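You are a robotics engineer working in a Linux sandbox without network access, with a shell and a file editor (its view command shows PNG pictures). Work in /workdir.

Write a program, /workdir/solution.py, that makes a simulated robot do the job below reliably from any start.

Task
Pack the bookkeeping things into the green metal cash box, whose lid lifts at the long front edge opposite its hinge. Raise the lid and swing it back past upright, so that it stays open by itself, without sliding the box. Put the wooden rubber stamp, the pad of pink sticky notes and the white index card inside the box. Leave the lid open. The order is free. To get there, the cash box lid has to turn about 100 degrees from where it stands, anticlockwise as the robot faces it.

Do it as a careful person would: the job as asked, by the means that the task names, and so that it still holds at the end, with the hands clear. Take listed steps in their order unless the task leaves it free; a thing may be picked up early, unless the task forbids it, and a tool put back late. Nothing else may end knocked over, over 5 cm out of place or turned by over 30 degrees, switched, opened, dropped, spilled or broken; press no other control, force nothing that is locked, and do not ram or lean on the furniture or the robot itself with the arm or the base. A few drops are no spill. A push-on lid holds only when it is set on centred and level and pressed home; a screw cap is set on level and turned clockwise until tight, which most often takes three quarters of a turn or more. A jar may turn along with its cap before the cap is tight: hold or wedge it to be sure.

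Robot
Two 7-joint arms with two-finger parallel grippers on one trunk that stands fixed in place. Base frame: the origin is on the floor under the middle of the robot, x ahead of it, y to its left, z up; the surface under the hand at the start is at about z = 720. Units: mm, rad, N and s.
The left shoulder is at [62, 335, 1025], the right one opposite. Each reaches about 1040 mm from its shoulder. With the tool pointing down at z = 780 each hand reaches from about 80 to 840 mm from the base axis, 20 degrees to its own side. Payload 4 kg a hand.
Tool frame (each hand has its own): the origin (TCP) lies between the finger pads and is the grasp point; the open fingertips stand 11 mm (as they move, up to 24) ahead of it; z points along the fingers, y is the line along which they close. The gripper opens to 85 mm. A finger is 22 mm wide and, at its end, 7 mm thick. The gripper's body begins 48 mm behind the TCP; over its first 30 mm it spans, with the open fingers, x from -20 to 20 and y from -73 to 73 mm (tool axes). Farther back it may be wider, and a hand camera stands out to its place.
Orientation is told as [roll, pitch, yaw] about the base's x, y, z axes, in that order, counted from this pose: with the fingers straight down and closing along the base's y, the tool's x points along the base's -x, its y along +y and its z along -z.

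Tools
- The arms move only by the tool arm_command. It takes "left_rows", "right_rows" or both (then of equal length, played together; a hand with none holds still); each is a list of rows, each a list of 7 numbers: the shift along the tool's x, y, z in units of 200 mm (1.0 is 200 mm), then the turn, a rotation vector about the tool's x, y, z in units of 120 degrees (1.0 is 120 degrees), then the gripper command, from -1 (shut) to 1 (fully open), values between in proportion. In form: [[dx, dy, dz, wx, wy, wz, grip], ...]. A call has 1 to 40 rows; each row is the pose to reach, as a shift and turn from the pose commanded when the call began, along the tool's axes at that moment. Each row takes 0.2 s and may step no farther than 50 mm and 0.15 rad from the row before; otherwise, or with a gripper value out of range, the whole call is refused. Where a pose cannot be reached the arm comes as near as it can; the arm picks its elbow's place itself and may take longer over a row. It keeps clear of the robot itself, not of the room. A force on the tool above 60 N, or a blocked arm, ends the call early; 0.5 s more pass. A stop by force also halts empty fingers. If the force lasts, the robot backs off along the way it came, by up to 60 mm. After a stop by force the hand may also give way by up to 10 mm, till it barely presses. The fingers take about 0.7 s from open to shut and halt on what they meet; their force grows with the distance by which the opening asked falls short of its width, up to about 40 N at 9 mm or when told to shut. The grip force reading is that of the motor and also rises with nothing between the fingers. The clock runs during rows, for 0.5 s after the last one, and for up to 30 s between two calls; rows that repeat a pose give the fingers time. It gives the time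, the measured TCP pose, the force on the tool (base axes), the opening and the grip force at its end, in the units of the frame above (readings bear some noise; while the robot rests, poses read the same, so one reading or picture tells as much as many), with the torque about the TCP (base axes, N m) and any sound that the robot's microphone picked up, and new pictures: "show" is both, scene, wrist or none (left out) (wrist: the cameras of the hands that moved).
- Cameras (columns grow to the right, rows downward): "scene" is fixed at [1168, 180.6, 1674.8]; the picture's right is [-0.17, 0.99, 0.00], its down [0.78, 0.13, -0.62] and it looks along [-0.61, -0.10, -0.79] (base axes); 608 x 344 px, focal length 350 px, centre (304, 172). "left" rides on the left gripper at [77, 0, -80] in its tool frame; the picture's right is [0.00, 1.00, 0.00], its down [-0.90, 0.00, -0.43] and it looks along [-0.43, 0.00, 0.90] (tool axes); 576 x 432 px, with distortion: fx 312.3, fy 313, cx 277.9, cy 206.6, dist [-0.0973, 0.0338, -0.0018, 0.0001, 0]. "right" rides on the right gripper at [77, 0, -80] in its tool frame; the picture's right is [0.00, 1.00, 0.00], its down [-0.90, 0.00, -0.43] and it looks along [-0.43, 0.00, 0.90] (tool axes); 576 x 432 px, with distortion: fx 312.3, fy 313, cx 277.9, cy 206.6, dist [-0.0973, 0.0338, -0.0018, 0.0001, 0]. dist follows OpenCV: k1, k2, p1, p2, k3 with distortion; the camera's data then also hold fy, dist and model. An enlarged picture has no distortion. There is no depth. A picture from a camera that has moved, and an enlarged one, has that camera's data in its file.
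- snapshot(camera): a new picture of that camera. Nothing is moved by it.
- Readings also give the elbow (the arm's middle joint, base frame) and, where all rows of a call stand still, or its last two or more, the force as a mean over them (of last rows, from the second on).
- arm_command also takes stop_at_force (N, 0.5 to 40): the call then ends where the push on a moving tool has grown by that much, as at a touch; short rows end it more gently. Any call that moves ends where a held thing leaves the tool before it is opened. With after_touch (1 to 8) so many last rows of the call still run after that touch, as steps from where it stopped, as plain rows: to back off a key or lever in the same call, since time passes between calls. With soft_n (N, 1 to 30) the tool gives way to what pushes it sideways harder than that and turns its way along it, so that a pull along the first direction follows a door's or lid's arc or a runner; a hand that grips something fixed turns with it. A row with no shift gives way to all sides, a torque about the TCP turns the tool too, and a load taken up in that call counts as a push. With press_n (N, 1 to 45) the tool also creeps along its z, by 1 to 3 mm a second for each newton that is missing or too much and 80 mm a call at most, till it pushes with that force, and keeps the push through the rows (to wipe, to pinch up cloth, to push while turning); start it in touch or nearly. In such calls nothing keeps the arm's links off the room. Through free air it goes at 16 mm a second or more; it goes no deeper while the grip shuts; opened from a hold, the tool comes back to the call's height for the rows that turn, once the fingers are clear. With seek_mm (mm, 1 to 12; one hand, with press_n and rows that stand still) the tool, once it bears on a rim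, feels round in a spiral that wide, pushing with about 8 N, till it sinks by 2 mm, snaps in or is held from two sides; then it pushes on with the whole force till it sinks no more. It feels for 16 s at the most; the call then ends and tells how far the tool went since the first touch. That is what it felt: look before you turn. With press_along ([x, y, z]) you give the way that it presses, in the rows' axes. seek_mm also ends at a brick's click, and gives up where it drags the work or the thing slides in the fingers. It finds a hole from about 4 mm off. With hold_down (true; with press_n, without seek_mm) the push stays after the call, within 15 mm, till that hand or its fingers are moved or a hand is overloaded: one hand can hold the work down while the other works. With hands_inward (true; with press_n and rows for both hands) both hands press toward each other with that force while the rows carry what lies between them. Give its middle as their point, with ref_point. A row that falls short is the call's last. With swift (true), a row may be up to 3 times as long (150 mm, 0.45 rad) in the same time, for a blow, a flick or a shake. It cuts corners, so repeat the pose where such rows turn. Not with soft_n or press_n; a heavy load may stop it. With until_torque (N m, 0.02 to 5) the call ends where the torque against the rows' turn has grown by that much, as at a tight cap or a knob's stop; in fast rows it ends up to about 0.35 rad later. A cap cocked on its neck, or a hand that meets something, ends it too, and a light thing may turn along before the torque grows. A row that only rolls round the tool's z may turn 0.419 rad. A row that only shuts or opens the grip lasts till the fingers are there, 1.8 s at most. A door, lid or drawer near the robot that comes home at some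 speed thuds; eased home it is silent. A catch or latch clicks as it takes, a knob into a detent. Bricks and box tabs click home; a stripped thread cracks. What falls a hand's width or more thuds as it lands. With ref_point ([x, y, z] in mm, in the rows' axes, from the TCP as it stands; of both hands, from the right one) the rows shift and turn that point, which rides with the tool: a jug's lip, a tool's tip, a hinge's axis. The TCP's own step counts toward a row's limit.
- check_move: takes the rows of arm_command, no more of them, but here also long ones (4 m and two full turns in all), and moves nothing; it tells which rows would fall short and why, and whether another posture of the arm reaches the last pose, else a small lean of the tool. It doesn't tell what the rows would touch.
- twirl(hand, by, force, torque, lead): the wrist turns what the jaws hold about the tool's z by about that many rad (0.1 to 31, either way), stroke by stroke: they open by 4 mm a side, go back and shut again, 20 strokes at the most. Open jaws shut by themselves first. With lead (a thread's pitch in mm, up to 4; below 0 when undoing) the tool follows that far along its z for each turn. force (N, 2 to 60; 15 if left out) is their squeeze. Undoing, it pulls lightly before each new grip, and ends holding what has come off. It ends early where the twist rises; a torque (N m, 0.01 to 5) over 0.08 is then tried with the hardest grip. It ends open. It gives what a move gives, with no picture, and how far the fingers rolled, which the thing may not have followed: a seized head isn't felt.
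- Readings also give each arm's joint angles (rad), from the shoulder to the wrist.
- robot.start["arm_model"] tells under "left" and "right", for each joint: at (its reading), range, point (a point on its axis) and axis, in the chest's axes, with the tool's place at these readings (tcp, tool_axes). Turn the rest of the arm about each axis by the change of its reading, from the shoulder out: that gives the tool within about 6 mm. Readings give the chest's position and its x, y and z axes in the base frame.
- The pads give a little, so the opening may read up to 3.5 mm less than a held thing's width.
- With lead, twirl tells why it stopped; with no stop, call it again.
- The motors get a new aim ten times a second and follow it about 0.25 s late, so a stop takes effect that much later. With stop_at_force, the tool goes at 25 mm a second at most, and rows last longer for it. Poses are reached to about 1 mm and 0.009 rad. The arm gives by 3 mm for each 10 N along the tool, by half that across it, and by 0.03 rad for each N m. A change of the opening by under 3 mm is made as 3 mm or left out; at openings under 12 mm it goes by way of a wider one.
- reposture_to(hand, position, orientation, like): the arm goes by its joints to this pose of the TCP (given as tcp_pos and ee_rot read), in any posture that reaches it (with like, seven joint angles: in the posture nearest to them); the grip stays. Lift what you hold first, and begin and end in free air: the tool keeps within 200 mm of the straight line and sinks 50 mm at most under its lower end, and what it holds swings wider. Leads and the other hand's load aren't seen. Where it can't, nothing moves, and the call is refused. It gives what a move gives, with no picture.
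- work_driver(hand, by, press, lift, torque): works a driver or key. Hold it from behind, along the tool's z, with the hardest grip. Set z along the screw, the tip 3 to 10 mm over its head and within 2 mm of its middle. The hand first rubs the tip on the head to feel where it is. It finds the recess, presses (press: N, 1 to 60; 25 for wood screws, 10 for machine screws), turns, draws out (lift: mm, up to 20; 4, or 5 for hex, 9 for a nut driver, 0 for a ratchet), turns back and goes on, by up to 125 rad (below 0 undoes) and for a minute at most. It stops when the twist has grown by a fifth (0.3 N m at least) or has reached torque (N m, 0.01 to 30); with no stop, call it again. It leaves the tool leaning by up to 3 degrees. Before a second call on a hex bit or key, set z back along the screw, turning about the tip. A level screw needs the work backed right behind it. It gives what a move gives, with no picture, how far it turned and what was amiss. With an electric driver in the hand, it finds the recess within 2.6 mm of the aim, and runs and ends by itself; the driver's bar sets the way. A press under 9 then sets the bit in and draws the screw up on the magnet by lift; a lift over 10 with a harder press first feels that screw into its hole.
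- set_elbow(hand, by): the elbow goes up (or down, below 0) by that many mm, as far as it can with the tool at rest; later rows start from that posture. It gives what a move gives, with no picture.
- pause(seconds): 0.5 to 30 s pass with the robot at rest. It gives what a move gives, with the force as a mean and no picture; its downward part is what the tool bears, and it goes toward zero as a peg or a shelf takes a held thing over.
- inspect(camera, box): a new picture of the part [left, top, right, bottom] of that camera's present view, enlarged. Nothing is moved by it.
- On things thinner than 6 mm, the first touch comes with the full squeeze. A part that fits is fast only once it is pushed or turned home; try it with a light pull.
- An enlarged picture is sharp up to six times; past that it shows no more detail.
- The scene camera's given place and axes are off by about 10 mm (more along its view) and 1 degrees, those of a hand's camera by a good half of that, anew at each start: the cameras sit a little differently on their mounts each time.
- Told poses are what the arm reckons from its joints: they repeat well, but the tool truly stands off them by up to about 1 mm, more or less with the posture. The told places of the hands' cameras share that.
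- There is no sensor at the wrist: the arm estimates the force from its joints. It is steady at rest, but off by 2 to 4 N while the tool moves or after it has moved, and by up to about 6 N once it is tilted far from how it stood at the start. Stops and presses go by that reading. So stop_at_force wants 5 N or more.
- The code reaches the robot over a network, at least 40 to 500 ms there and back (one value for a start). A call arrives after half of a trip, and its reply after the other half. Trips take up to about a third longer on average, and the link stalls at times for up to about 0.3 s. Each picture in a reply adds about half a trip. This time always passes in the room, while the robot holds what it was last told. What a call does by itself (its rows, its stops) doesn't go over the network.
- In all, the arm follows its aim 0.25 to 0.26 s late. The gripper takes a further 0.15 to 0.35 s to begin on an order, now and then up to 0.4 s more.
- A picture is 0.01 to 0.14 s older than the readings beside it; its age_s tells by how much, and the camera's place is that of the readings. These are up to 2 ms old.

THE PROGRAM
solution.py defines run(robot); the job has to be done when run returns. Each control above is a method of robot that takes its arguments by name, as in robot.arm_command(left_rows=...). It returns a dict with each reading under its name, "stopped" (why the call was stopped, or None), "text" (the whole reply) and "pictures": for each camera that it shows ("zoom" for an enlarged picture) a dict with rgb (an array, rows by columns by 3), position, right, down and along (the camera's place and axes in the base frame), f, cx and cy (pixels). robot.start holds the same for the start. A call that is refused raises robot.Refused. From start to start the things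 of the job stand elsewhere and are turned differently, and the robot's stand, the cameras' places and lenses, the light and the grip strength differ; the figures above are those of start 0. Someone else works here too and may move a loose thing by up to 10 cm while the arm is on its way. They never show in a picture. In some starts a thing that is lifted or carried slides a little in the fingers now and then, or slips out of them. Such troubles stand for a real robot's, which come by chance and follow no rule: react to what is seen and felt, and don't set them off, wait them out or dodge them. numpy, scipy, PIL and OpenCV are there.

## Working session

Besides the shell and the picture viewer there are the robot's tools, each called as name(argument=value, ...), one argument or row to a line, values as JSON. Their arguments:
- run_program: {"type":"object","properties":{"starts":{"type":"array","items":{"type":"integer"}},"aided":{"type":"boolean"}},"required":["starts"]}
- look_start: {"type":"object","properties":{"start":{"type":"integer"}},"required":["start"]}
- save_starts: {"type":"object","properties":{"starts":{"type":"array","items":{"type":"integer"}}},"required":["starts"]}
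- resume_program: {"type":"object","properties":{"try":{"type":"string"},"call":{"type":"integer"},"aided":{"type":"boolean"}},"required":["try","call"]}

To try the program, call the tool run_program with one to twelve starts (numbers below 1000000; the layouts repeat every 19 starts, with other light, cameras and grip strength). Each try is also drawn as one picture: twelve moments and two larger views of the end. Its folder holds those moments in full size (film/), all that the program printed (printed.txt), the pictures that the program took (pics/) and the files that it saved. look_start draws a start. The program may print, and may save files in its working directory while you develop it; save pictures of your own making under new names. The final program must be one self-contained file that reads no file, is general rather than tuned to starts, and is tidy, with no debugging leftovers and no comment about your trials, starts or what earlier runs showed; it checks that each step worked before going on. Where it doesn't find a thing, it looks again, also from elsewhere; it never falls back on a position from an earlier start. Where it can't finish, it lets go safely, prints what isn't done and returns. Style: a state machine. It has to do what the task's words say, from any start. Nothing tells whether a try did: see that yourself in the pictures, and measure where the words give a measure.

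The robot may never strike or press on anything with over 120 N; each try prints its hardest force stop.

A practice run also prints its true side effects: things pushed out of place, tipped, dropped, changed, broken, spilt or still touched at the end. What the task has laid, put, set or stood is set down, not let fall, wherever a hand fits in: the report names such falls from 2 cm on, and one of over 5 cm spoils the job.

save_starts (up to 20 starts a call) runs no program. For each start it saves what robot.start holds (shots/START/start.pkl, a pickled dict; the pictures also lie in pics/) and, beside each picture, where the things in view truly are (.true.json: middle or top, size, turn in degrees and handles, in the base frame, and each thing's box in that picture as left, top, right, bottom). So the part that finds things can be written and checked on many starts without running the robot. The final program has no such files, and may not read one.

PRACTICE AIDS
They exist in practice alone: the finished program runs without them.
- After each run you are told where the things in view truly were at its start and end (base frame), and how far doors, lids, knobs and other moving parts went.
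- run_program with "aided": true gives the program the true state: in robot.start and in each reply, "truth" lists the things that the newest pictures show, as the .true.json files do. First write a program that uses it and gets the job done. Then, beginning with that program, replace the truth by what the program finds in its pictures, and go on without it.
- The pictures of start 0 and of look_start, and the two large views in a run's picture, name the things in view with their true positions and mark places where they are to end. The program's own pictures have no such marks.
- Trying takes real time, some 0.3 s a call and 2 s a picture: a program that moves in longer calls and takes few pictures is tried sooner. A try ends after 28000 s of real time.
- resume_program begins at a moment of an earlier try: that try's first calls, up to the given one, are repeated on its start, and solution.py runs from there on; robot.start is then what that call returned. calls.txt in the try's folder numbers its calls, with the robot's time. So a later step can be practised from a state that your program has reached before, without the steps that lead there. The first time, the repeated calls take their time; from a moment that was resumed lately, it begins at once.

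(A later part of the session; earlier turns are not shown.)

run_program(
  starts=[2,4,5,6,7,8],
  aided=true,
)

```text
start 2: the program ran to its end; ended at 673 s after 421 calls; force stops 0; side effects: none; picture: runs/017_start2/film.png
truly, at the start (base frame, mm): cash box lid middle [518.0, -260.0, 796.0], turned to -0.0 degrees (shut 0.0, open 105.0); rubber stamp middle [572.0, -101.0, 759.0], turned -137.0 degrees; sticky notes middle [572.0, 150.0, 725.0], turned -73.0 degrees; index card middle [712.0, 271.0, 721.0], turned -43.0 degrees; cash box middle [520.0, -258.0, 746.0], turned -45.0 degrees
truly, at the end (base frame, mm): cash box lid middle [612.0, -166.0, 854.0], turned to 105.0 degrees (shut 0.0, open 105.0); rubber stamp middle [538.0, -290.0, 772.0], turned -136.0 degrees; cash box top [520.0, -258.0, 724.0], turned -45.0 degrees; sticky notes middle [493.0, -231.0, 729.0], turned 135.0 degrees; index card middle [551.0, -289.0, 730.0], turned -46.0 degrees; cash box middle [520.0, -258.0, 746.0], turned -45.0 degrees
truly, parts that move: cash box lid turns from 0 (shut) to 105 (open) degrees: -0 at the start, -0 to 105 on the way, 105 at the end
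grasp: the sticky notes is not where it was
locate: the index card was not found
locate: the index card was not found
locate: the index card was not found
locate: the index card was not found
locate: the index card was not found
Not done: the index card was not seen in the box

start 4: the program ran to its end; ended at 256 s after 165 calls; force stops 0; side effects: none; picture: runs/017_start4/film.png
truly, at the start (base frame, mm): cash box lid middle [553.0, -154.0, 796.0], turned to -0.0 degrees (shut 0.0, open 105.0); rubber stamp middle [712.0, 234.0, 759.0], turned -169.0 degrees; sticky notes middle [549.0, 141.0, 725.0], turned 33.0 degrees; index card middle [841.0, 306.0, 721.0], turned -110.0 degrees; cash box middle [555.0, -152.0, 746.0], turned -45.0 degrees
truly, at the end (base frame, mm): cash box lid middle [647.0, -60.0, 854.0], turned to 105.0 degrees (shut 0.0, open 105.0); rubber stamp middle [485.0, -93.0, 763.0], turned -135.0 degrees; cash box top [555.0, -152.0, 724.0], turned -45.0 degrees; sticky notes middle [534.0, -144.0, 729.0], turned -135.0 degrees; index card middle [608.0, -200.0, 725.0], turned -138.0 degrees; cash box middle [555.0, -152.0, 746.0], turned -45.0 degrees
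truly, parts that move: cash box lid turns from 0 (shut) to 105 (open) degrees: -0 at the start, -0 to 105 on the way, 105 at the end
The lid is open and all three things are in the box.

start 5: the program ran to its end; ended at 402 s after 275 calls; force stops 0; side effects: none; picture: runs/017_start5/film.png
truly, at the start (base frame, mm): cash box lid middle [518.0, -189.0, 796.0], turned to -0.0 degrees (shut 0.0, open 105.0); rubber stamp middle [567.0, 228.0, 759.0], turned -156.0 degrees; sticky notes middle [546.0, 7.0, 725.0], turned -95.0 degrees; index card middle [747.0, 331.0, 721.0], turned 102.0 degrees; cash box middle [520.0, -187.0, 746.0], turned -45.0 degrees
truly, at the end (base frame, mm): cash box lid middle [612.0, -95.0, 854.0], turned to 105.0 degrees (shut 0.0, open 105.0); rubber stamp middle [449.0, -131.0, 763.0], turned -135.0 degrees; cash box top [520.0, -187.0, 724.0], turned -45.0 degrees; sticky notes middle [499.0, -180.0, 729.0], turned -45.0 degrees; index card middle [542.0, -216.0, 732.0], turned 136.0 degrees; cash box middle [520.0, -187.0, 746.0], turned -45.0 degrees
truly, parts that move: cash box lid turns from 0 (shut) to 105 (open) degrees: -0 at the start, -0 to 105 on the way, 105 at the end
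set_down: the left arm stopped: stopped in row 21 (left hand): the held thing left the tool; the commanded pose is now the measured one
grasp: the left arm stopped: stopped in row 3 (left hand): the held thing left the tool; the commanded pose is now the measured one
The lid is open and all three things are in the box.

start 6: the program ran to its end; ended at 372 s after 195 calls; force stops 0; side effects: none; picture: runs/017_start6/film.png
truly, at the start (base frame, mm): cash box lid middle [553.0, -224.0, 796.0], turned to -0.0 degrees (shut 0.0, open 105.0); rubber stamp middle [713.0, 42.0, 759.0], turned -161.0 degrees; sticky notes middle [590.0, 184.0, 725.0], turned -171.0 degrees; index card middle [738.0, 298.0, 721.0], turned 64.0 degrees; cash box middle [555.0, -223.0, 746.0], turned -45.0 degrees
truly, at the end (base frame, mm): cash box lid middle [647.0, -131.0, 854.0], turned to 105.0 degrees (shut 0.0, open 105.0); rubber stamp middle [486.0, -166.0, 763.0], turned -136.0 degrees; cash box top [555.0, -223.0, 724.0], turned -45.0 degrees; sticky notes middle [529.0, -208.0, 729.0], turned 44.0 degrees; index card middle [583.0, -253.0, 731.0], turned 136.0 degrees; cash box middle [555.0, -223.0, 746.0], turned -45.0 degrees
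truly, parts that move: cash box lid turns from 0 (shut) to 105 (open) degrees: -0 at the start, -0 to 105 on the way, 105 at the end
grasp: the sticky notes is not where it was
grasp: the sticky notes is not where it was
grasp: the sticky notes is not where it was
The lid is open and all three things are in the box.

start 7: the program ran to its end; ended at 514 s after 289 calls; force stops 0; side effects: none; picture: runs/017_start7/film.png
truly, at the start (base frame, mm): cash box lid middle [483.0, -224.0, 796.0], turned to -0.0 degrees (shut 0.0, open 105.0); rubber stamp middle [705.0, 115.0, 759.0], turned 29.0 degrees; sticky notes middle [468.0, 82.0, 725.0], turned -115.0 degrees; index card middle [610.0, 253.0, 721.0], turned -110.0 degrees; cash box middle [484.0, -223.0, 746.0], turned -45.0 degrees
truly, at the end (base frame, mm): cash box lid middle [576.0, -131.0, 854.0], turned to 105.0 degrees (shut 0.0, open 105.0); rubber stamp middle [412.0, -162.0, 763.0], turned 46.0 degrees; cash box top [484.0, -223.0, 724.0], turned -45.0 degrees; sticky notes middle [462.0, -213.0, 729.0], turned 135.0 degrees; index card middle [585.0, 276.0, 721.0], turned -109.0 degrees; cash box middle [484.0, -223.0, 746.0], turned -45.0 degrees
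truly, parts that move: cash box lid turns from 0 (shut) to 105 (open) degrees: -0 at the start, -0 to 105 on the way, 105 at the end
lay_card: there is no room to lay the card down
lay_card: there is no room to lay the card down
lay_card: there is no room to lay the card down
lay_card: there is no room to lay the card down
lay_card: there is no room to lay the card down
lay_card: there is no room to lay the card down
lay_card: there is no room to lay the card down
lay_card: there is no room to lay the card down
lay_card: there is no room to lay the card down
Not done: the index card was not seen in the box

start 8: the program ran to its end; ended at 334 s after 209 calls; force stops 0; side effects: none; picture: runs/017_start8/film.png
truly, at the start (base frame, mm): cash box lid middle [518.0, -189.0, 796.0], turned to -0.0 degrees (shut 0.0, open 105.0); rubber stamp middle [658.0, 146.0, 759.0], turned -121.0 degrees; sticky notes middle [561.0, 194.0, 725.0], turned 112.0 degrees; index card middle [763.0, 353.0, 721.0], turned -150.0 degrees
truly, at the end (base frame, mm): cash box lid middle [612.0, -96.0, 854.0], turned to 105.0 degrees (shut 0.0, open 105.0); rubber stamp middle [448.0, -130.0, 763.0], turned -136.0 degrees; cash box top [520.0, -188.0, 724.0], turned -45.0 degrees; sticky notes middle [500.0, -180.0, 729.0], turned -45.0 degrees; index card middle [568.0, -239.0, 725.0], turned -138.0 degrees; cash box middle [520.0, -188.0, 746.0], turned -45.0 degrees
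truly, parts that move: cash box lid turns from 0 (shut) to 105 (open) degrees: -0 at the start, -0 to 105 on the way, 105 at the end
lay_card: the left arm stopped: stopped in row 15 (left hand): the held thing left the tool; the commanded pose is now the measured one
The lid is open and all three things are in the box.
```

```bash
cd /workdir; ls; cat src/p1_base.py src/p2_vision.py
```

```text
__pycache__
ba.py
build.sh
cal.pkl
cam.py
e1.py
e2.py
e3.py
e4.py
e5.py
ed.py
final.py
fm.py
kin.py
lg.py
lg.sh
lib.py
m.py
mont.py
pics
pm.py
runs
rv.py
shots
solution.py
src
start0
t1.py
t10.py
t2.py
t3.py
t4.py
t5.py
t6.py
t7.py
t8.py
t9.py
tr.py
tv.py
view
"""Opens the green cash box and packs the index card, the sticky notes and the stamp into it.

The right hand lifts the lid by its tab and then watches the box; the left hand packs.
Lengths are in mm, angles in rad, places in the base frame unless said otherwise.
"""
import itertools
from collections import Counter
from dataclasses import dataclass, field, replace
from functools import cached_property

import cv2
import numpy as np
from numpy import radians
from scipy.ndimage import map_coordinates
from scipy.spatial.transform import Rotation

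TABLE = 720.0
UP = np.array([0.0, 0.0, 1.0])
FINGERS_DOWN = np.diag([-1.0, 1.0, -1.0])
OPEN = 85.0
CARD, PAD, STAMP = "index card", "sticky notes", "rubber stamp"


# ---------------------------------------------------------------- geometry

def unit(vector):
    return np.asarray(vector, float) / np.linalg.norm(vector)


def level(vector):
    return np.asarray(vector, float) * (1, 1, 0)


def at_height(point, z):
    return np.array([point[0], point[1], z], float)


def heading(angle):
    return np.array([np.cos(angle), np.sin(angle), 0.0])


def bearing(vector):
    return np.arctan2(vector[1], vector[0])


def yaw_of(pose):
    return bearing(pose.axes[:, 0])


def wrapped(angle, period=2 * np.pi):
    return (angle + period / 2) % period - period / 2


def turned(rotation_vector):
    return Rotation.from_rotvec(rotation_vector).as_matrix()


def turn_of(matrix):
    return Rotation.from_matrix(matrix).as_rotvec()


def yawed(angle):
    c, s = np.cos(angle), np.sin(angle)
    return np.array([[c, -s, 0], [s, c, 0], [0, 0, 1.0]])


class Pose:
    """A place and a set of axes (the columns of a rotation matrix)."""

    def __init__(self, place, axes):
        self.place = np.asarray(place, float)
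        self.axes = axes

    def __mul__(self, other):
        return Pose(self.out(other.place), self.axes @ other.axes)

    def inverse(self):
        return Pose(-self.place @ self.axes, self.axes.T)

    def out(self, points):
        return np.asarray(points, float) @ self.axes.T + self.place

    def into(self, points):
        return (points - self.place) @ self.axes

    def shifted(self, shift):
        return Pose(self.place + shift, self.axes)

    def backed(self, distance):
        return self.shifted(-self.axes[:, 2] * distance)


def angle_between(first, second):
    return np.linalg.norm(turn_of(first.axes.T @ second.axes))


def attitude(twist, lean=0.0, toward=0.0):
    """Tool axes: camera side at the bearing twist, then fingers tipped by lean to a bearing."""
    return turned(np.cross(heading(toward), UP) * lean) @ yawed(twist + np.pi) @ FINGERS_DOWN


def swing_and_twist(axes, lowest_twist):
    normal = np.cross(-UP, axes[:, 2])
    size = np.linalg.norm(normal)
    swing = normal / max(size, 1e-9) * np.arctan2(size, -axes[2, 2])
    twist = bearing(turned(-swing) @ axes[:, 0])
    return swing, (twist - lowest_twist) % (2 * np.pi) + lowest_twist


def corners(xs, ys, zs):
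    return np.array(list(itertools.product(xs, ys, zs)), float)


def ring(half_x, half_y, radius, z, steps=4):
    """Points round a level rectangle with rounded corners."""
    points = []
    for quarter, (sx, sy) in enumerate([(1, 1), (-1, 1), (-1, -1), (1, -1)]):
        middle = np.array([sx * (half_x - radius), sy * (half_y - radius), z])
        points += [middle + radius * heading((quarter + k / steps) * np.pi / 2) for k in range(steps + 1)]
    return np.array(points)


def discs(profile):
    return np.array([radius * heading(k * np.pi / 10) + z * UP for radius, z in profile for k in range(20)])


# ---------------------------------------------------------------- shapes

# Each shape is a list of convex parts; its origin is the middle of its underside.
CARD_HALF = np.array([63.5, 38.0])
PAD_HALF, PAD_HEIGHT = 38.0, 10.0
KNOB_RADIUS, KNOB_HEIGHT = 15.5, 62.0
SHAPES = {
    CARD: [corners((-CARD_HALF[0], CARD_HALF[0]), (-CARD_HALF[1], CARD_HALF[1]), (1.5,))],
    PAD: [corners((-PAD_HALF, PAD_HALF), (-PAD_HALF, PAD_HALF), (0, PAD_HEIGHT))],
    STAMP: [np.vstack([ring(30, 13.5, 2, 4, 1), ring(30, 13.5, 2, 18, 1)]),
            discs([(7, 18), (7, 38)]),
            discs([(7, 36)] + [(KNOB_RADIUS * np.cos(a), KNOB_HEIGHT + KNOB_RADIUS * np.sin(a))
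                               for a in radians(np.arange(-30, 90, 18))])],
}
# The stamp stands, lies on a long side of its block, or lies on an end of it.
RESTS = {
    CARD: [Pose((0, 0, 0), np.eye(3))],
    PAD: [Pose((0, 0, 0), np.eye(3))],
    STAMP: [Pose((0, 0, 0), np.eye(3)),
            Pose((0, 39, 14.5), turned([radians(89), 0, 0])),
            Pose((-39, 0, 33.5), turned([0, radians(108), 0]))],
}

# The box: x runs from its front to its hinge, y along the hinge to the left.
BOX_HALF = np.array([84.0, 125.0])
BOX_FLOOR, BOX_RIM, BOX_WALL = 4.0, 53.0, 3.0
HINGE = np.array([85.6, 0.0, 54.0])
LID_OPEN = radians(105)
BODY_SHAPE = [np.vstack([ring(76.5, 117.5, 8, 0), ring(83.5, 124, 8, BOX_RIM)])]
LID_SHAPE = [np.vstack([ring(83.5, 124, 7, 54), ring(81, 122, 6, 76), ring(70, 112, 10, 83)]),
             corners((-90.5, -80), (-34, 34), (56, 64))]


def lid_pose(box, angle):
    axes = turned([0, angle, 0])
    return box * Pose(HINGE - axes @ HINGE, axes)


def box_shape(box, lid_angle):
    lid = lid_pose(box, lid_angle)
    return [box.out(part) for part in BODY_SHAPE] + [lid.out(part) for part in LID_SHAPE]


def fingertip(opening):
    """How far the fingertips stand ahead of the TCP; they ride on links 57 mm long."""
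    return np.sqrt(57 ** 2 - (opening / 2 - 5) ** 2) - 31


def finger_shape(opening):
    tip, half = fingertip(opening), opening / 2
    parts = []
    for side in (-1, 1):
        parts.append(corners((-12, 12), (side * (half - 1), side * (half + 14)), (tip + 1, tip - 40)))
        parts.append(np.vstack([corners((-20, 20), (side * (half - 2), side * (half + 33)), (tip - 38,)),
                                corners((-20, 20), (0, side * 75), (-68,))]))
    return parts


# ---------------------------------------------------------------- seeing

CAMERA_MOUNT = Pose((76.8, 0, -79.6), np.array([[0, -0.9035, -0.4286], [1, 0, 0], [0, -0.4286, 0.9035]]))
MOUNT_SPREAD = np.array([4, 4, 7, 0.009, 0.009, 0.009])
EDGE_STEP = {"green": 0.06, PAD: 0.03, STAMP: 0.1, CARD: 0.025, "dark": 0.2}
STAMP_LABEL = 14.0
LEAST_AND_MOST_AREA = {PAD: (2200, 10000), STAMP: (800, 5000), CARD: (3500, 14000)}


def nudge(error):
    return Pose(error[:3], turned(error[3:]))


class View:
    """A picture, freed of distortion, with its camera's pose and the part that the fingers hide."""

    def __init__(self, picture, mount_error=np.zeros(6), opening=None):
        self.focal = np.array([picture["f"], picture.get("fy", picture["f"])], float)
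        self.centre = np.array([picture["cx"], picture["cy"]], float)
        self.rgb = np.ascontiguousarray(picture["rgb"])
        if picture.get("dist") is not None:
            matrix = np.vstack([np.c_[np.diag(self.focal), self.centre], UP])
            self.rgb = cv2.undistort(self.rgb, matrix, np.array(picture["dist"], float))
        told = Pose(picture["position"], np.array([picture["right"], picture["down"], picture["along"]], float).T)
        self.camera = told * nudge(mount_error)
        self.tool = told * CAMERA_MOUNT.inverse()
        self.clear = np.zeros(self.rgb.shape[:2], bool)
        self.clear[3:-3, 3:-3] = True
        if opening is not None:
            self.hide([self.tool.out(part) for part in finger_shape(opening)], 4)

    def pixels(self, points):
        seen = self.camera.into(points)
        return seen[..., :2] / np.maximum(seen[..., 2:], 5) * self.focal + self.centre

    def on_level(self, pixels, z):
        flat = (np.asarray(pixels, float) - self.centre) / self.focal
        rays = np.concatenate([flat, np.ones_like(flat[..., :1])], -1) @ self.camera.axes.T
        return self.camera.place + rays * (z - self.camera.place[2]) / np.minimum(rays[..., 2:], -1e-3)

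    def scale(self, point):
        """Pixels per mm at a point."""
        return self.focal[0] / max(self.camera.into(point)[2], 5)

    def silhouette(self, parts):
        mask = np.zeros(self.clear.shape, np.uint8)
        for part in parts:
            hull = cv2.convexHull(np.clip(self.pixels(part), -4000, 4000).astype(np.float32))
            cv2.fillConvexPoly(mask, np.round(hull * 8).astype(np.int32), 1, shift=3)
        return mask > 0

    def hide(self, parts, margin=2):
        hidden = cv2.dilate(self.silhouette(parts).astype(np.uint8), np.ones((2 * margin + 1,) * 2))
        self.clear &= hidden == 0

    def sample(self, image, pixels, outside=None):
        mode = "nearest" if outside is None else "constant"
        return map_coordinates(image.astype(np.float32), [pixels[..., 1], pixels[..., 0]],
                               order=1, mode=mode, cval=outside or 0)

    def shows(self, pixels):
        return self.sample(self.clear, pixels, outside=0) > 0.99

    @cached_property
    def cues(self):
        """Images that are high on each thing. They are ratios of colours, so shade leaves them alone."""
        smooth = cv2.GaussianBlur(self.rgb.astype(np.float32), (0, 0), 0.8)
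        red, green, blue = np.log(smooth + 12).transpose(2, 0, 1)
        greenness = green - (red + blue) / 2
        return {"green": greenness, PAD: np.minimum(red - green, -2 * greenness) / 2, STAMP: red - blue,
                CARD: blue, "dark": -smooth.max(2) / 100}

    @cached_property
    def masks(self):
        """Pixels of each thing's colour, judged against the tint of the bright table."""
        cues = self.cues
        brightness = -cues["dark"]
        pale = (brightness > 0.6 * np.percentile(brightness, 97)) & (np.abs(cues["green"]) < 0.07)
        pale &= cues[STAMP] < 0.45
        tint = {name: np.median(cue[pale]) if pale.sum() > 2000 else 0.0 for name, cue in cues.items()}
        glaring = self.rgb.min(2) > 235
        masks = {"green": cues["green"] > tint["green"] + 0.16,
                 PAD: (cues[PAD] > tint[PAD] + 0.045) & (cues[STAMP] < tint[STAMP] + 0.3) & (brightness > 0.7) & ~glaring,
                 STAMP: (cues[STAMP] > tint[STAMP] + 0.27) & (cues["green"] < 0.12) & (brightness > 0.4),
                 CARD: (brightness > 0.5 * np.percentile(brightness, 97)) & (cues[STAMP] < tint[STAMP] + 0.15)
                 & (cues["green"] < tint["green"] + 0.1) & (cues[PAD] < max(tint[PAD], 0) + 0.04) | glaring}
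        return {name: cv2.morphologyEx(mask.astype(np.uint8), cv2.MORPH_OPEN, np.ones((3, 3))) > 0
                for name, mask in masks.items()}

    def blobs(self, name, z, least, most):
        """Patches of a thing's colour whose area, at height z, lies between two sizes: (mask, middle)."""
        gap = max(3, int(STAMP_LABEL * self.scale(self.on_level(self.centre, z))) | 1) if name == STAMP else 3
        closed = cv2.morphologyEx((self.masks[name] & self.clear).astype(np.uint8), cv2.MORPH_CLOSE,
                                  cv2.getStructuringElement(cv2.MORPH_ELLIPSE, (gap, gap)))
        count, labels, stats, middles = cv2.connectedComponentsWithStats(closed)
        for label in sorted(range(1, count), key=lambda k: -stats[k, cv2.CC_STAT_AREA]):
            middle = self.on_level(middles[label], z)
            if least < stats[label, cv2.CC_STAT_AREA] / self.scale(middle) ** 2 < most and in_workspace(middle):
                yield labels == label, middle


def in_workspace(point):
    return 230 < point[0] < 1000 and -520 < point[1] < 620


def find_edges(view, cue, pixels, normals, reach):
    """Along each outward normal, the offset and the height of the cue's steepest drop."""
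    offsets = np.arange(-reach - 1, reach + 1.01, 0.5)
    profile = view.sample(view.cues[cue], pixels[:, None] + normals[:, None] * offsets[:, None])
    drop, offsets = profile[:, :-4] - profile[:, 4:], offsets[2:-2]
    best = np.clip((drop * (1 - 0.5 * np.abs(offsets) / reach)).argmax(1), 1, len(offsets) - 2)
    before, peak, after = (drop[np.arange(len(best)), best + k] for k in (-1, 0, 1))
    between = np.clip((after - before) / np.maximum(2 * (2 * peak - before - after), 1e-6), -1, 1)
    return offsets[best] + between / 2, peak


def outline(view, parts):
    """Samples of a shape's outline, as weights on its corner points, and their outward normals."""
    pixels = [view.pixels(part).astype(np.float32) for part in parts]
    hulls = [cv2.convexHull(points, returnPoints=False)[:, 0] for points in pixels]
    firsts = np.cumsum([0] + [len(part) for part in parts])
    weights, normals = [], []
    for index, (points, hull) in enumerate(zip(pixels, hulls)):
        sides = points[np.roll(hull, -1)] - points[hull]
        lengths = np.linalg.norm(sides, axis=1) + 1e-6
        ends = np.cumsum(lengths)
        count = int(np.clip(ends[-1] / 4, 12, 140))
        for distance in (np.arange(count) + 0.5) * ends[-1] / count:
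            side = np.searchsorted(ends, distance)
            rest = (ends[side] - distance) / lengths[side]
            spot = tuple(map(float, points[hull[side]] + sides[side] * (1 - rest)))
            if any(cv2.pointPolygonTest(pixels[k][hulls[k]], spot, True) > -0.5
                   for k in range(len(parts)) if k != index):
                continue
            row = np.zeros(firsts[-1])
            row[firsts[index] + hull[side]] += rest
            row[firsts[index] + hull[(side + 1) % len(hull)]] += 1 - rest
            weights.append(row)
            normals.append((sides[side, 1] / lengths[side], -sides[side, 0] / lengths[side]))
    return np.array(weights).reshape(-1, firsts[-1]), np.array(normals).reshape(-1, 2)


def descend(project, values, guess, spread, normals, offsets, tolerance):
    """One robust least-squares step that moves projected points by offsets along their normals."""
    here = project(values)
    slopes = np.array([((project(values + step) - here) * normals).sum(1) / 0.02
                       for step in np.diag(spread * 0.02)]).T
    drift, step = (values - guess) / spread, np.zeros(len(values))
    for _ in range(4):
        weights = 0.3 / (1 + ((offsets - slopes @ step) / tolerance) ** 2)
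        step = np.linalg.solve(slopes.T * weights @ slopes + np.eye(len(values)), slopes.T @ (weights * offsets) - drift)
    return values + step * spread


def fit_shape(view, cue, shape, guess, spread, reach=12):
    """Fits shape(values) to the edges in a view.

    Gives the values, the share of the visible outline that lies on an edge, and the share that is visible.
    """
    values = guess = np.array(guess, float)
    support = visible = 0.0
    for width in (reach, reach, reach * 0.7, reach / 2, reach / 3, 3, 3):
        width = max(3, round(width))
        weights, normals = outline(view, shape(values))
        pixels = weights @ view.pixels(np.vstack(shape(values)))
        shown = view.shows(pixels)
        offsets, heights = find_edges(view, cue, pixels, normals, width)
        good = shown & (heights > EDGE_STEP[cue]) & view.shows(pixels + normals * offsets[:, None])
        if good.sum() < 8:
            return values, 0.0, 0.0
        support, visible = (good & (np.abs(offsets) < 2)).sum() / shown.sum(), shown.mean()
        values = descend(lambda v: weights[good] @ view.pixels(np.vstack(shape(v))), values, guess,
                         np.array(spread, float), normals[good], offsets[good], width / 3)
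    return values, support, visible


def fit_mount(picture, opening):
    """The error of a hand camera's pose on its mount, from where it sees its own fingers; or None."""
    view = View(picture)
    half, tip = opening / 2, fingertip(opening)
    lines = [((-6, half, tip + 0.2), (6, half, tip + 0.2), (0, 0, 1)),
             ((-10.8, half, tip - 32), (-10.8, half, tip - 6), (-1, 0, 0)),
             ((9, half + 1.5, tip - 0.5), (9, half + 6, tip - 0.5), (0, 0, 1)),
             ((6.5, half + 13.5, tip - 32), (6.5, half + 13.5, tip - 15), (0, 1, 0))]
    points, ahead, outside = [], [], []
    for (start, end, out), side in itertools.product(lines, (-1, 1)):
        run = np.linspace(start, end, 10) * (1, side, 1)
        points.append(run)
        ahead.append(run + unit(run[-1] - run[0]))
        outside.append(run + np.multiply(out, (1, side, 1)))
    points, ahead, outside = (view.tool.out(np.vstack(group)) for group in (points, ahead, outside))
    told = view.camera

    def project(error, what=points):
        seen = (told * nudge(error)).into(what)
        return seen[:, :2] / seen[:, 2:] * view.focal + view.centre

    error = np.zeros(6)
    normals = (project(error, ahead) - project(error))[:, ::-1] * (1, -1)
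    normals *= np.sign((normals * (project(error, outside) - project(error))).sum(1, keepdims=True))
    normals /= np.linalg.norm(normals, axis=1, keepdims=True)
    sideways = np.arange(-16, 16.1, 1.3)
    shifts = corners(sideways, sideways, np.arange(-24, 24.1, 3))
    seen = told.into(points) - shifts[:, None]
    pixels = seen[..., :2] / seen[..., 2:] * view.focal + view.centre
    dark = view.cues["dark"]
    contrast = view.sample(dark, pixels - 4 * normals) - view.sample(dark, pixels + 4 * normals)
    error[:3] = shifts[np.clip(contrast, -0.7, 0.7).sum(1).argmax()]
    for width in (6, 5, 4, 3, 3):
        offsets, heights = find_edges(view, "dark", project(error), normals, width)
        good = heights > EDGE_STEP["dark"]
        error = descend(lambda e: project(e)[good], error, np.zeros(6), MOUNT_SPREAD,
                        normals[good], offsets[good], width / 4)
    on_edge = (good & (np.abs(offsets) < 1.5)).reshape(len(lines), 2, -1).mean(2)
    return error if on_edge.mean(0).min() > 0.6 else None


def flat_pose(values, z):
    return Pose((values[0], values[1], z), yawed(values[2]))


def overlap(view, mask, parts):
    drawn = view.silhouette(parts) & view.clear
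    return (drawn & mask).sum() / max((drawn | mask).sum(), 1)


def fit_blob(view, cue, blob, middle, shapes, yaws):
    """Lays each shape over a patch at each yaw, and fits the likeliest.

    Gives (quality, index of the shape, values) for the best.
    """
    best = (0.0, 0, None)
    reach = np.clip(np.sqrt(blob.sum()) / 6, 4, 25)
    for index, shape in enumerate(shapes):
        trials = []
        for yaw in yaws:
            values = np.array([middle[0], middle[1], yaw])
            rows, columns = np.nonzero((view.silhouette(shape(values)) & view.clear)[::2, ::2])
            if len(rows):
                values[:2] += (middle - view.on_level((2 * columns.mean(), 2 * rows.mean()), middle[2]))[:2]
                trials.append(values)
        for values in sorted(trials, key=lambda trial: -overlap(view, blob, shape(trial)))[:3]:
            values, support, visible = fit_shape(view, cue, shape, values, (30, 30, 0.5), reach)
            quality = min(support, overlap(view, blob, shape(values)), visible + 0.25)
            best = max(best, (quality, index, values), key=lambda result: result[0])
    return best


def track_box(view, box, lid_angle):
    """Fits a box that is about where it was: (quality, pose, lid angle)."""
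    def shape(values):
        return box_shape(flat_pose(values, TABLE), values[3])

    values, support, _ = fit_shape(view, "green", shape, (*box.place[:2], yaw_of(box), lid_angle),
                                   (10, 10, 0.1, 0.2 if lid_angle else 1e-4))
    quality = support * overlap(view, view.masks["green"], shape(values))
    return quality, flat_pose(values, TABLE), min(values[3], LID_OPEN)


def see_box(view):
    """The box's pose and its lid's angle; or None. Its front has the tab, or else faces the robot."""
    def shape_with(lid_angle):
        return lambda values: box_shape(flat_pose(values, TABLE), lid_angle)

    def sign_of_front(values):
        *others, tab = shapes[0](values)
        shown = (view.silhouette([tab]) & ~view.silhouette(others) & blob).sum()
        return shown / view.scale(middle) ** 2 + 150 * np.cos(values[2])

    lid_angles = (0.0, LID_OPEN)
    shapes = [shape_with(angle) for angle in lid_angles]
    for blob, middle in view.blobs("green", TABLE + 70, 12000, 150000):
        quality, index, values = fit_blob(view, "green", blob, middle, shapes, radians(np.arange(0, 360, 15)))
        if quality > 0.4:
            if index == 0:
                values = max(values, values + (0, 0, np.pi), key=sign_of_front)
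            return track_box(view, flat_pose(values, TABLE), lid_angles[index])[1:]
    return None


def see_solid(view, name, z):
    """Poses of patches that fit the pad or the stamp resting at height z: [(quality, pose)]."""
    def shape_in(rest):
        return lambda values: [(flat_pose(values, z) * rest).out(part) for part in SHAPES[name]]

    shapes = [shape_in(rest) for rest in RESTS[name]]
    height, span = (8, 90) if name == PAD else (30, 360)
    found = []
    for blob, middle in itertools.islice(view.blobs(name, z + height, *LEAST_AND_MOST_AREA[name]), 5):
        quality, index, values = fit_blob(view, name, blob, middle, shapes, radians(np.arange(0, span, 20)))
        if quality > 0.6:
            found.append((quality, flat_pose(values, z) * RESTS[name][index]))
    return sorted(found, key=lambda result: -result[0])


class Map:
    """A view redrawn as seen from straight above, over a square of a level plane."""

    def __init__(self, view, middle, half, step):
        ticks = np.arange(-half, half + 1, step)
        self.view = view
        self.points = middle + np.stack([*np.meshgrid(ticks, ticks), np.zeros((len(ticks),) * 2)], -1)
        self.pixels = view.pixels(self.points)
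        self.shown = cv2.erode(view.shows(self.pixels).astype(np.uint8), np.ones((3, 3))) > 0

    def draw(self, image):
        return self.view.sample(image, self.pixels)

    def slopes(self, cue):
        image = self.draw(self.view.cues[cue])
        return [cv2.Sobel(image, cv2.CV_32F, *axis) / 4 * self.shown for axis in ((1, 0), (0, 1))]


def see_card(view, near, half, z):
    """Poses of card-sized bright rectangles in a square round a point: [(quality, pose)]."""
    step = max(2.5, 1.2 / view.scale(at_height(near, z)))
    plan = Map(view, at_height(near, z + 1.5), half + 75, step)
    slope_x, slope_y = plan.slopes(CARD)
    size = 2 * int(78 / step) + 1
    score, yaw_at = np.zeros(plan.shown.shape, np.float32), np.zeros(plan.shown.shape)
    for yaw in radians(np.arange(0, 180, 3)):
        axes = yawed(yaw)[:2, :2]
        total = 0
        for axis in (0, 1):
            across, along = (slope_x * axes[0, k] + slope_y * axes[1, k] for k in (axis, 1 - axis))
            for sign in (-1, 1):
                edge = np.clip((-sign * across - np.abs(along)) / 0.05, 0, 1).astype(np.float32)
                ends = [sign * CARD_HALF[axis] * axes[:, axis] + end * CARD_HALF[1 - axis] * axes[:, 1 - axis]
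                        for end in (-1, 1)]
                line = np.zeros((size, size), np.float32)
                cv2.line(line, *(tuple(np.round(end / step + size // 2).astype(int).tolist()) for end in ends), 1)
                total = total + cv2.filter2D(edge, -1, line / line.sum(), borderType=cv2.BORDER_CONSTANT)
        yaw_at[total > score] = yaw
        score = np.maximum(score, total)
    found = []
    for _ in range(3):
        cell = np.unravel_index(score.argmax(), score.shape)
        spot = plan.points[cell]
        if score[cell] < 1:
            break
        score[np.linalg.norm(plan.points - spot, axis=-1) < 30] = 0
        values, support, visible = fit_shape(view, CARD, lambda v: [flat_pose(v, z).out(SHAPES[CARD][0])],
                                             (*spot[:2], yaw_at[cell]), (10, 10, 0.1), 5)
        pose = flat_pose(values, z)
        face = view.silhouette([pose.out(SHAPES[CARD][0] * (0.92, 0.88, 1))]) & view.clear
        white = (face & view.masks[CARD]).sum() / max(face.sum(), 1)
        quality = min(support, visible + 0.1, white)
        if quality > 0.6 and in_workspace(pose.place):
            found.append((quality, pose))
    return sorted(found, key=lambda result: -result[0])


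def track_held_card(view, card):
    """The pose of a card that may have slid or turned in its own plane; or None."""
    def shape(values):
        return [(card * flat_pose(values, 0)).out(SHAPES[CARD][0])]

    values, support, visible = fit_shape(view, CARD, shape, (0, 0, 0), (15, 15, 0.3), 20)
    return card * flat_pose(values, 0) if min(support, visible) > 0.6 else None


def see_thing(view, name, near, half, z=TABLE):
    """Where a thing that rests at height z may be within about half of a point, the likeliest first."""
    found = see_card(view, near, half, z) if name == CARD else see_solid(view, name, z)
    doubt = [np.linalg.norm(level(pose.place - near)) / half / 5 - quality for quality, pose in found]
    return [found[k][1] for k in np.argsort(doubt)]


def see_colour_in_box(view, name, box):
    """A rough pose for a thing that leans or is partly covered, if its colour shows within the rim."""
    within = view.silhouette([box.out(ring(*BOX_HALF - 3, 8, BOX_RIM))])
    for blob, middle in view.blobs(name, TABLE + 15, *LEAST_AND_MOST_AREA[name]):
        if (blob & within).sum() > 0.97 * blob.sum():
            return Pose(at_height(middle, TABLE), box.axes)
    return None


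def is_bare(view, spot, half):
    """Whether a square of the view shows nothing but table."""
    plan = Map(view, at_height(spot, TABLE), half, 3)
    plain = plan.shown & (plan.draw(view.masks[CARD]) > 0.5) & (np.hypot(*plan.slopes(CARD)) < 0.15)
    return plain.mean() > 0.99


def see_table_edge(view, near):
    """The table's edge on the left arm's side as a pose on it with x pointing outward; or None."""
    plan = Map(view, at_height(near, TABLE), 330, 2.5)
    slope_x, slope_y = plan.slopes("dark")
    strength = np.hypot(slope_x, slope_y)
    strong = (strength > 0.35) & (plan.draw(view.cues["green"]) < 0.15)
    points, directions = plan.points[strong], np.arctan2(slope_y, slope_x)[strong]
    most, guess = 0, None
    for outward in radians(np.arange(70, 180, 1.0)):
        offsets = points[np.cos(directions - outward) > 0.95] @ heading(outward)
        counts, bins = np.histogram(offsets - near @ heading(outward), np.arange(-100, 400, 2.0))
        counts = counts[1:] + counts[:-1]
        if counts.max() > most:
            most, guess = counts.max(), (outward, bins[counts.argmax() + 1])
    if most < 70:
        return None
    edge = Pose(at_height(near, TABLE) + heading(guess[0]) * guess[1], yawed(guess[0]))
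    for reach in (6, 3):
        line = edge.out(np.outer(np.arange(-250, 251, 4), (0, 1, 0)))
        pixels = view.pixels(line)
        normals = view.pixels(line - edge.axes[:, 0]) - pixels
        normals /= np.linalg.norm(normals, axis=1, keepdims=True)
        offsets, heights = find_edges(view, "dark", pixels, normals, reach)
        good = view.shows(pixels) & (heights > EDGE_STEP["dark"])
        if good.sum() < 30:
            return None
        spots = view.on_level((pixels + normals * offsets[:, None])[good], TABLE)
        dx, dy, x, y = cv2.fitLine(spots[:, :2].astype(np.float32), cv2.DIST_WELSCH, 1.0, 0.01, 0.001)[:, 0]
        outward = np.array([dy, -dx, 0.0]) * np.sign(np.dot((dy, -dx, 0), edge.axes[:, 0]))
        edge = Pose((x, y, TABLE), yawed(bearing(outward)))
        edge = edge.shifted(edge.axes[:, 1] * edge.into(near)[1])
    return edge
```

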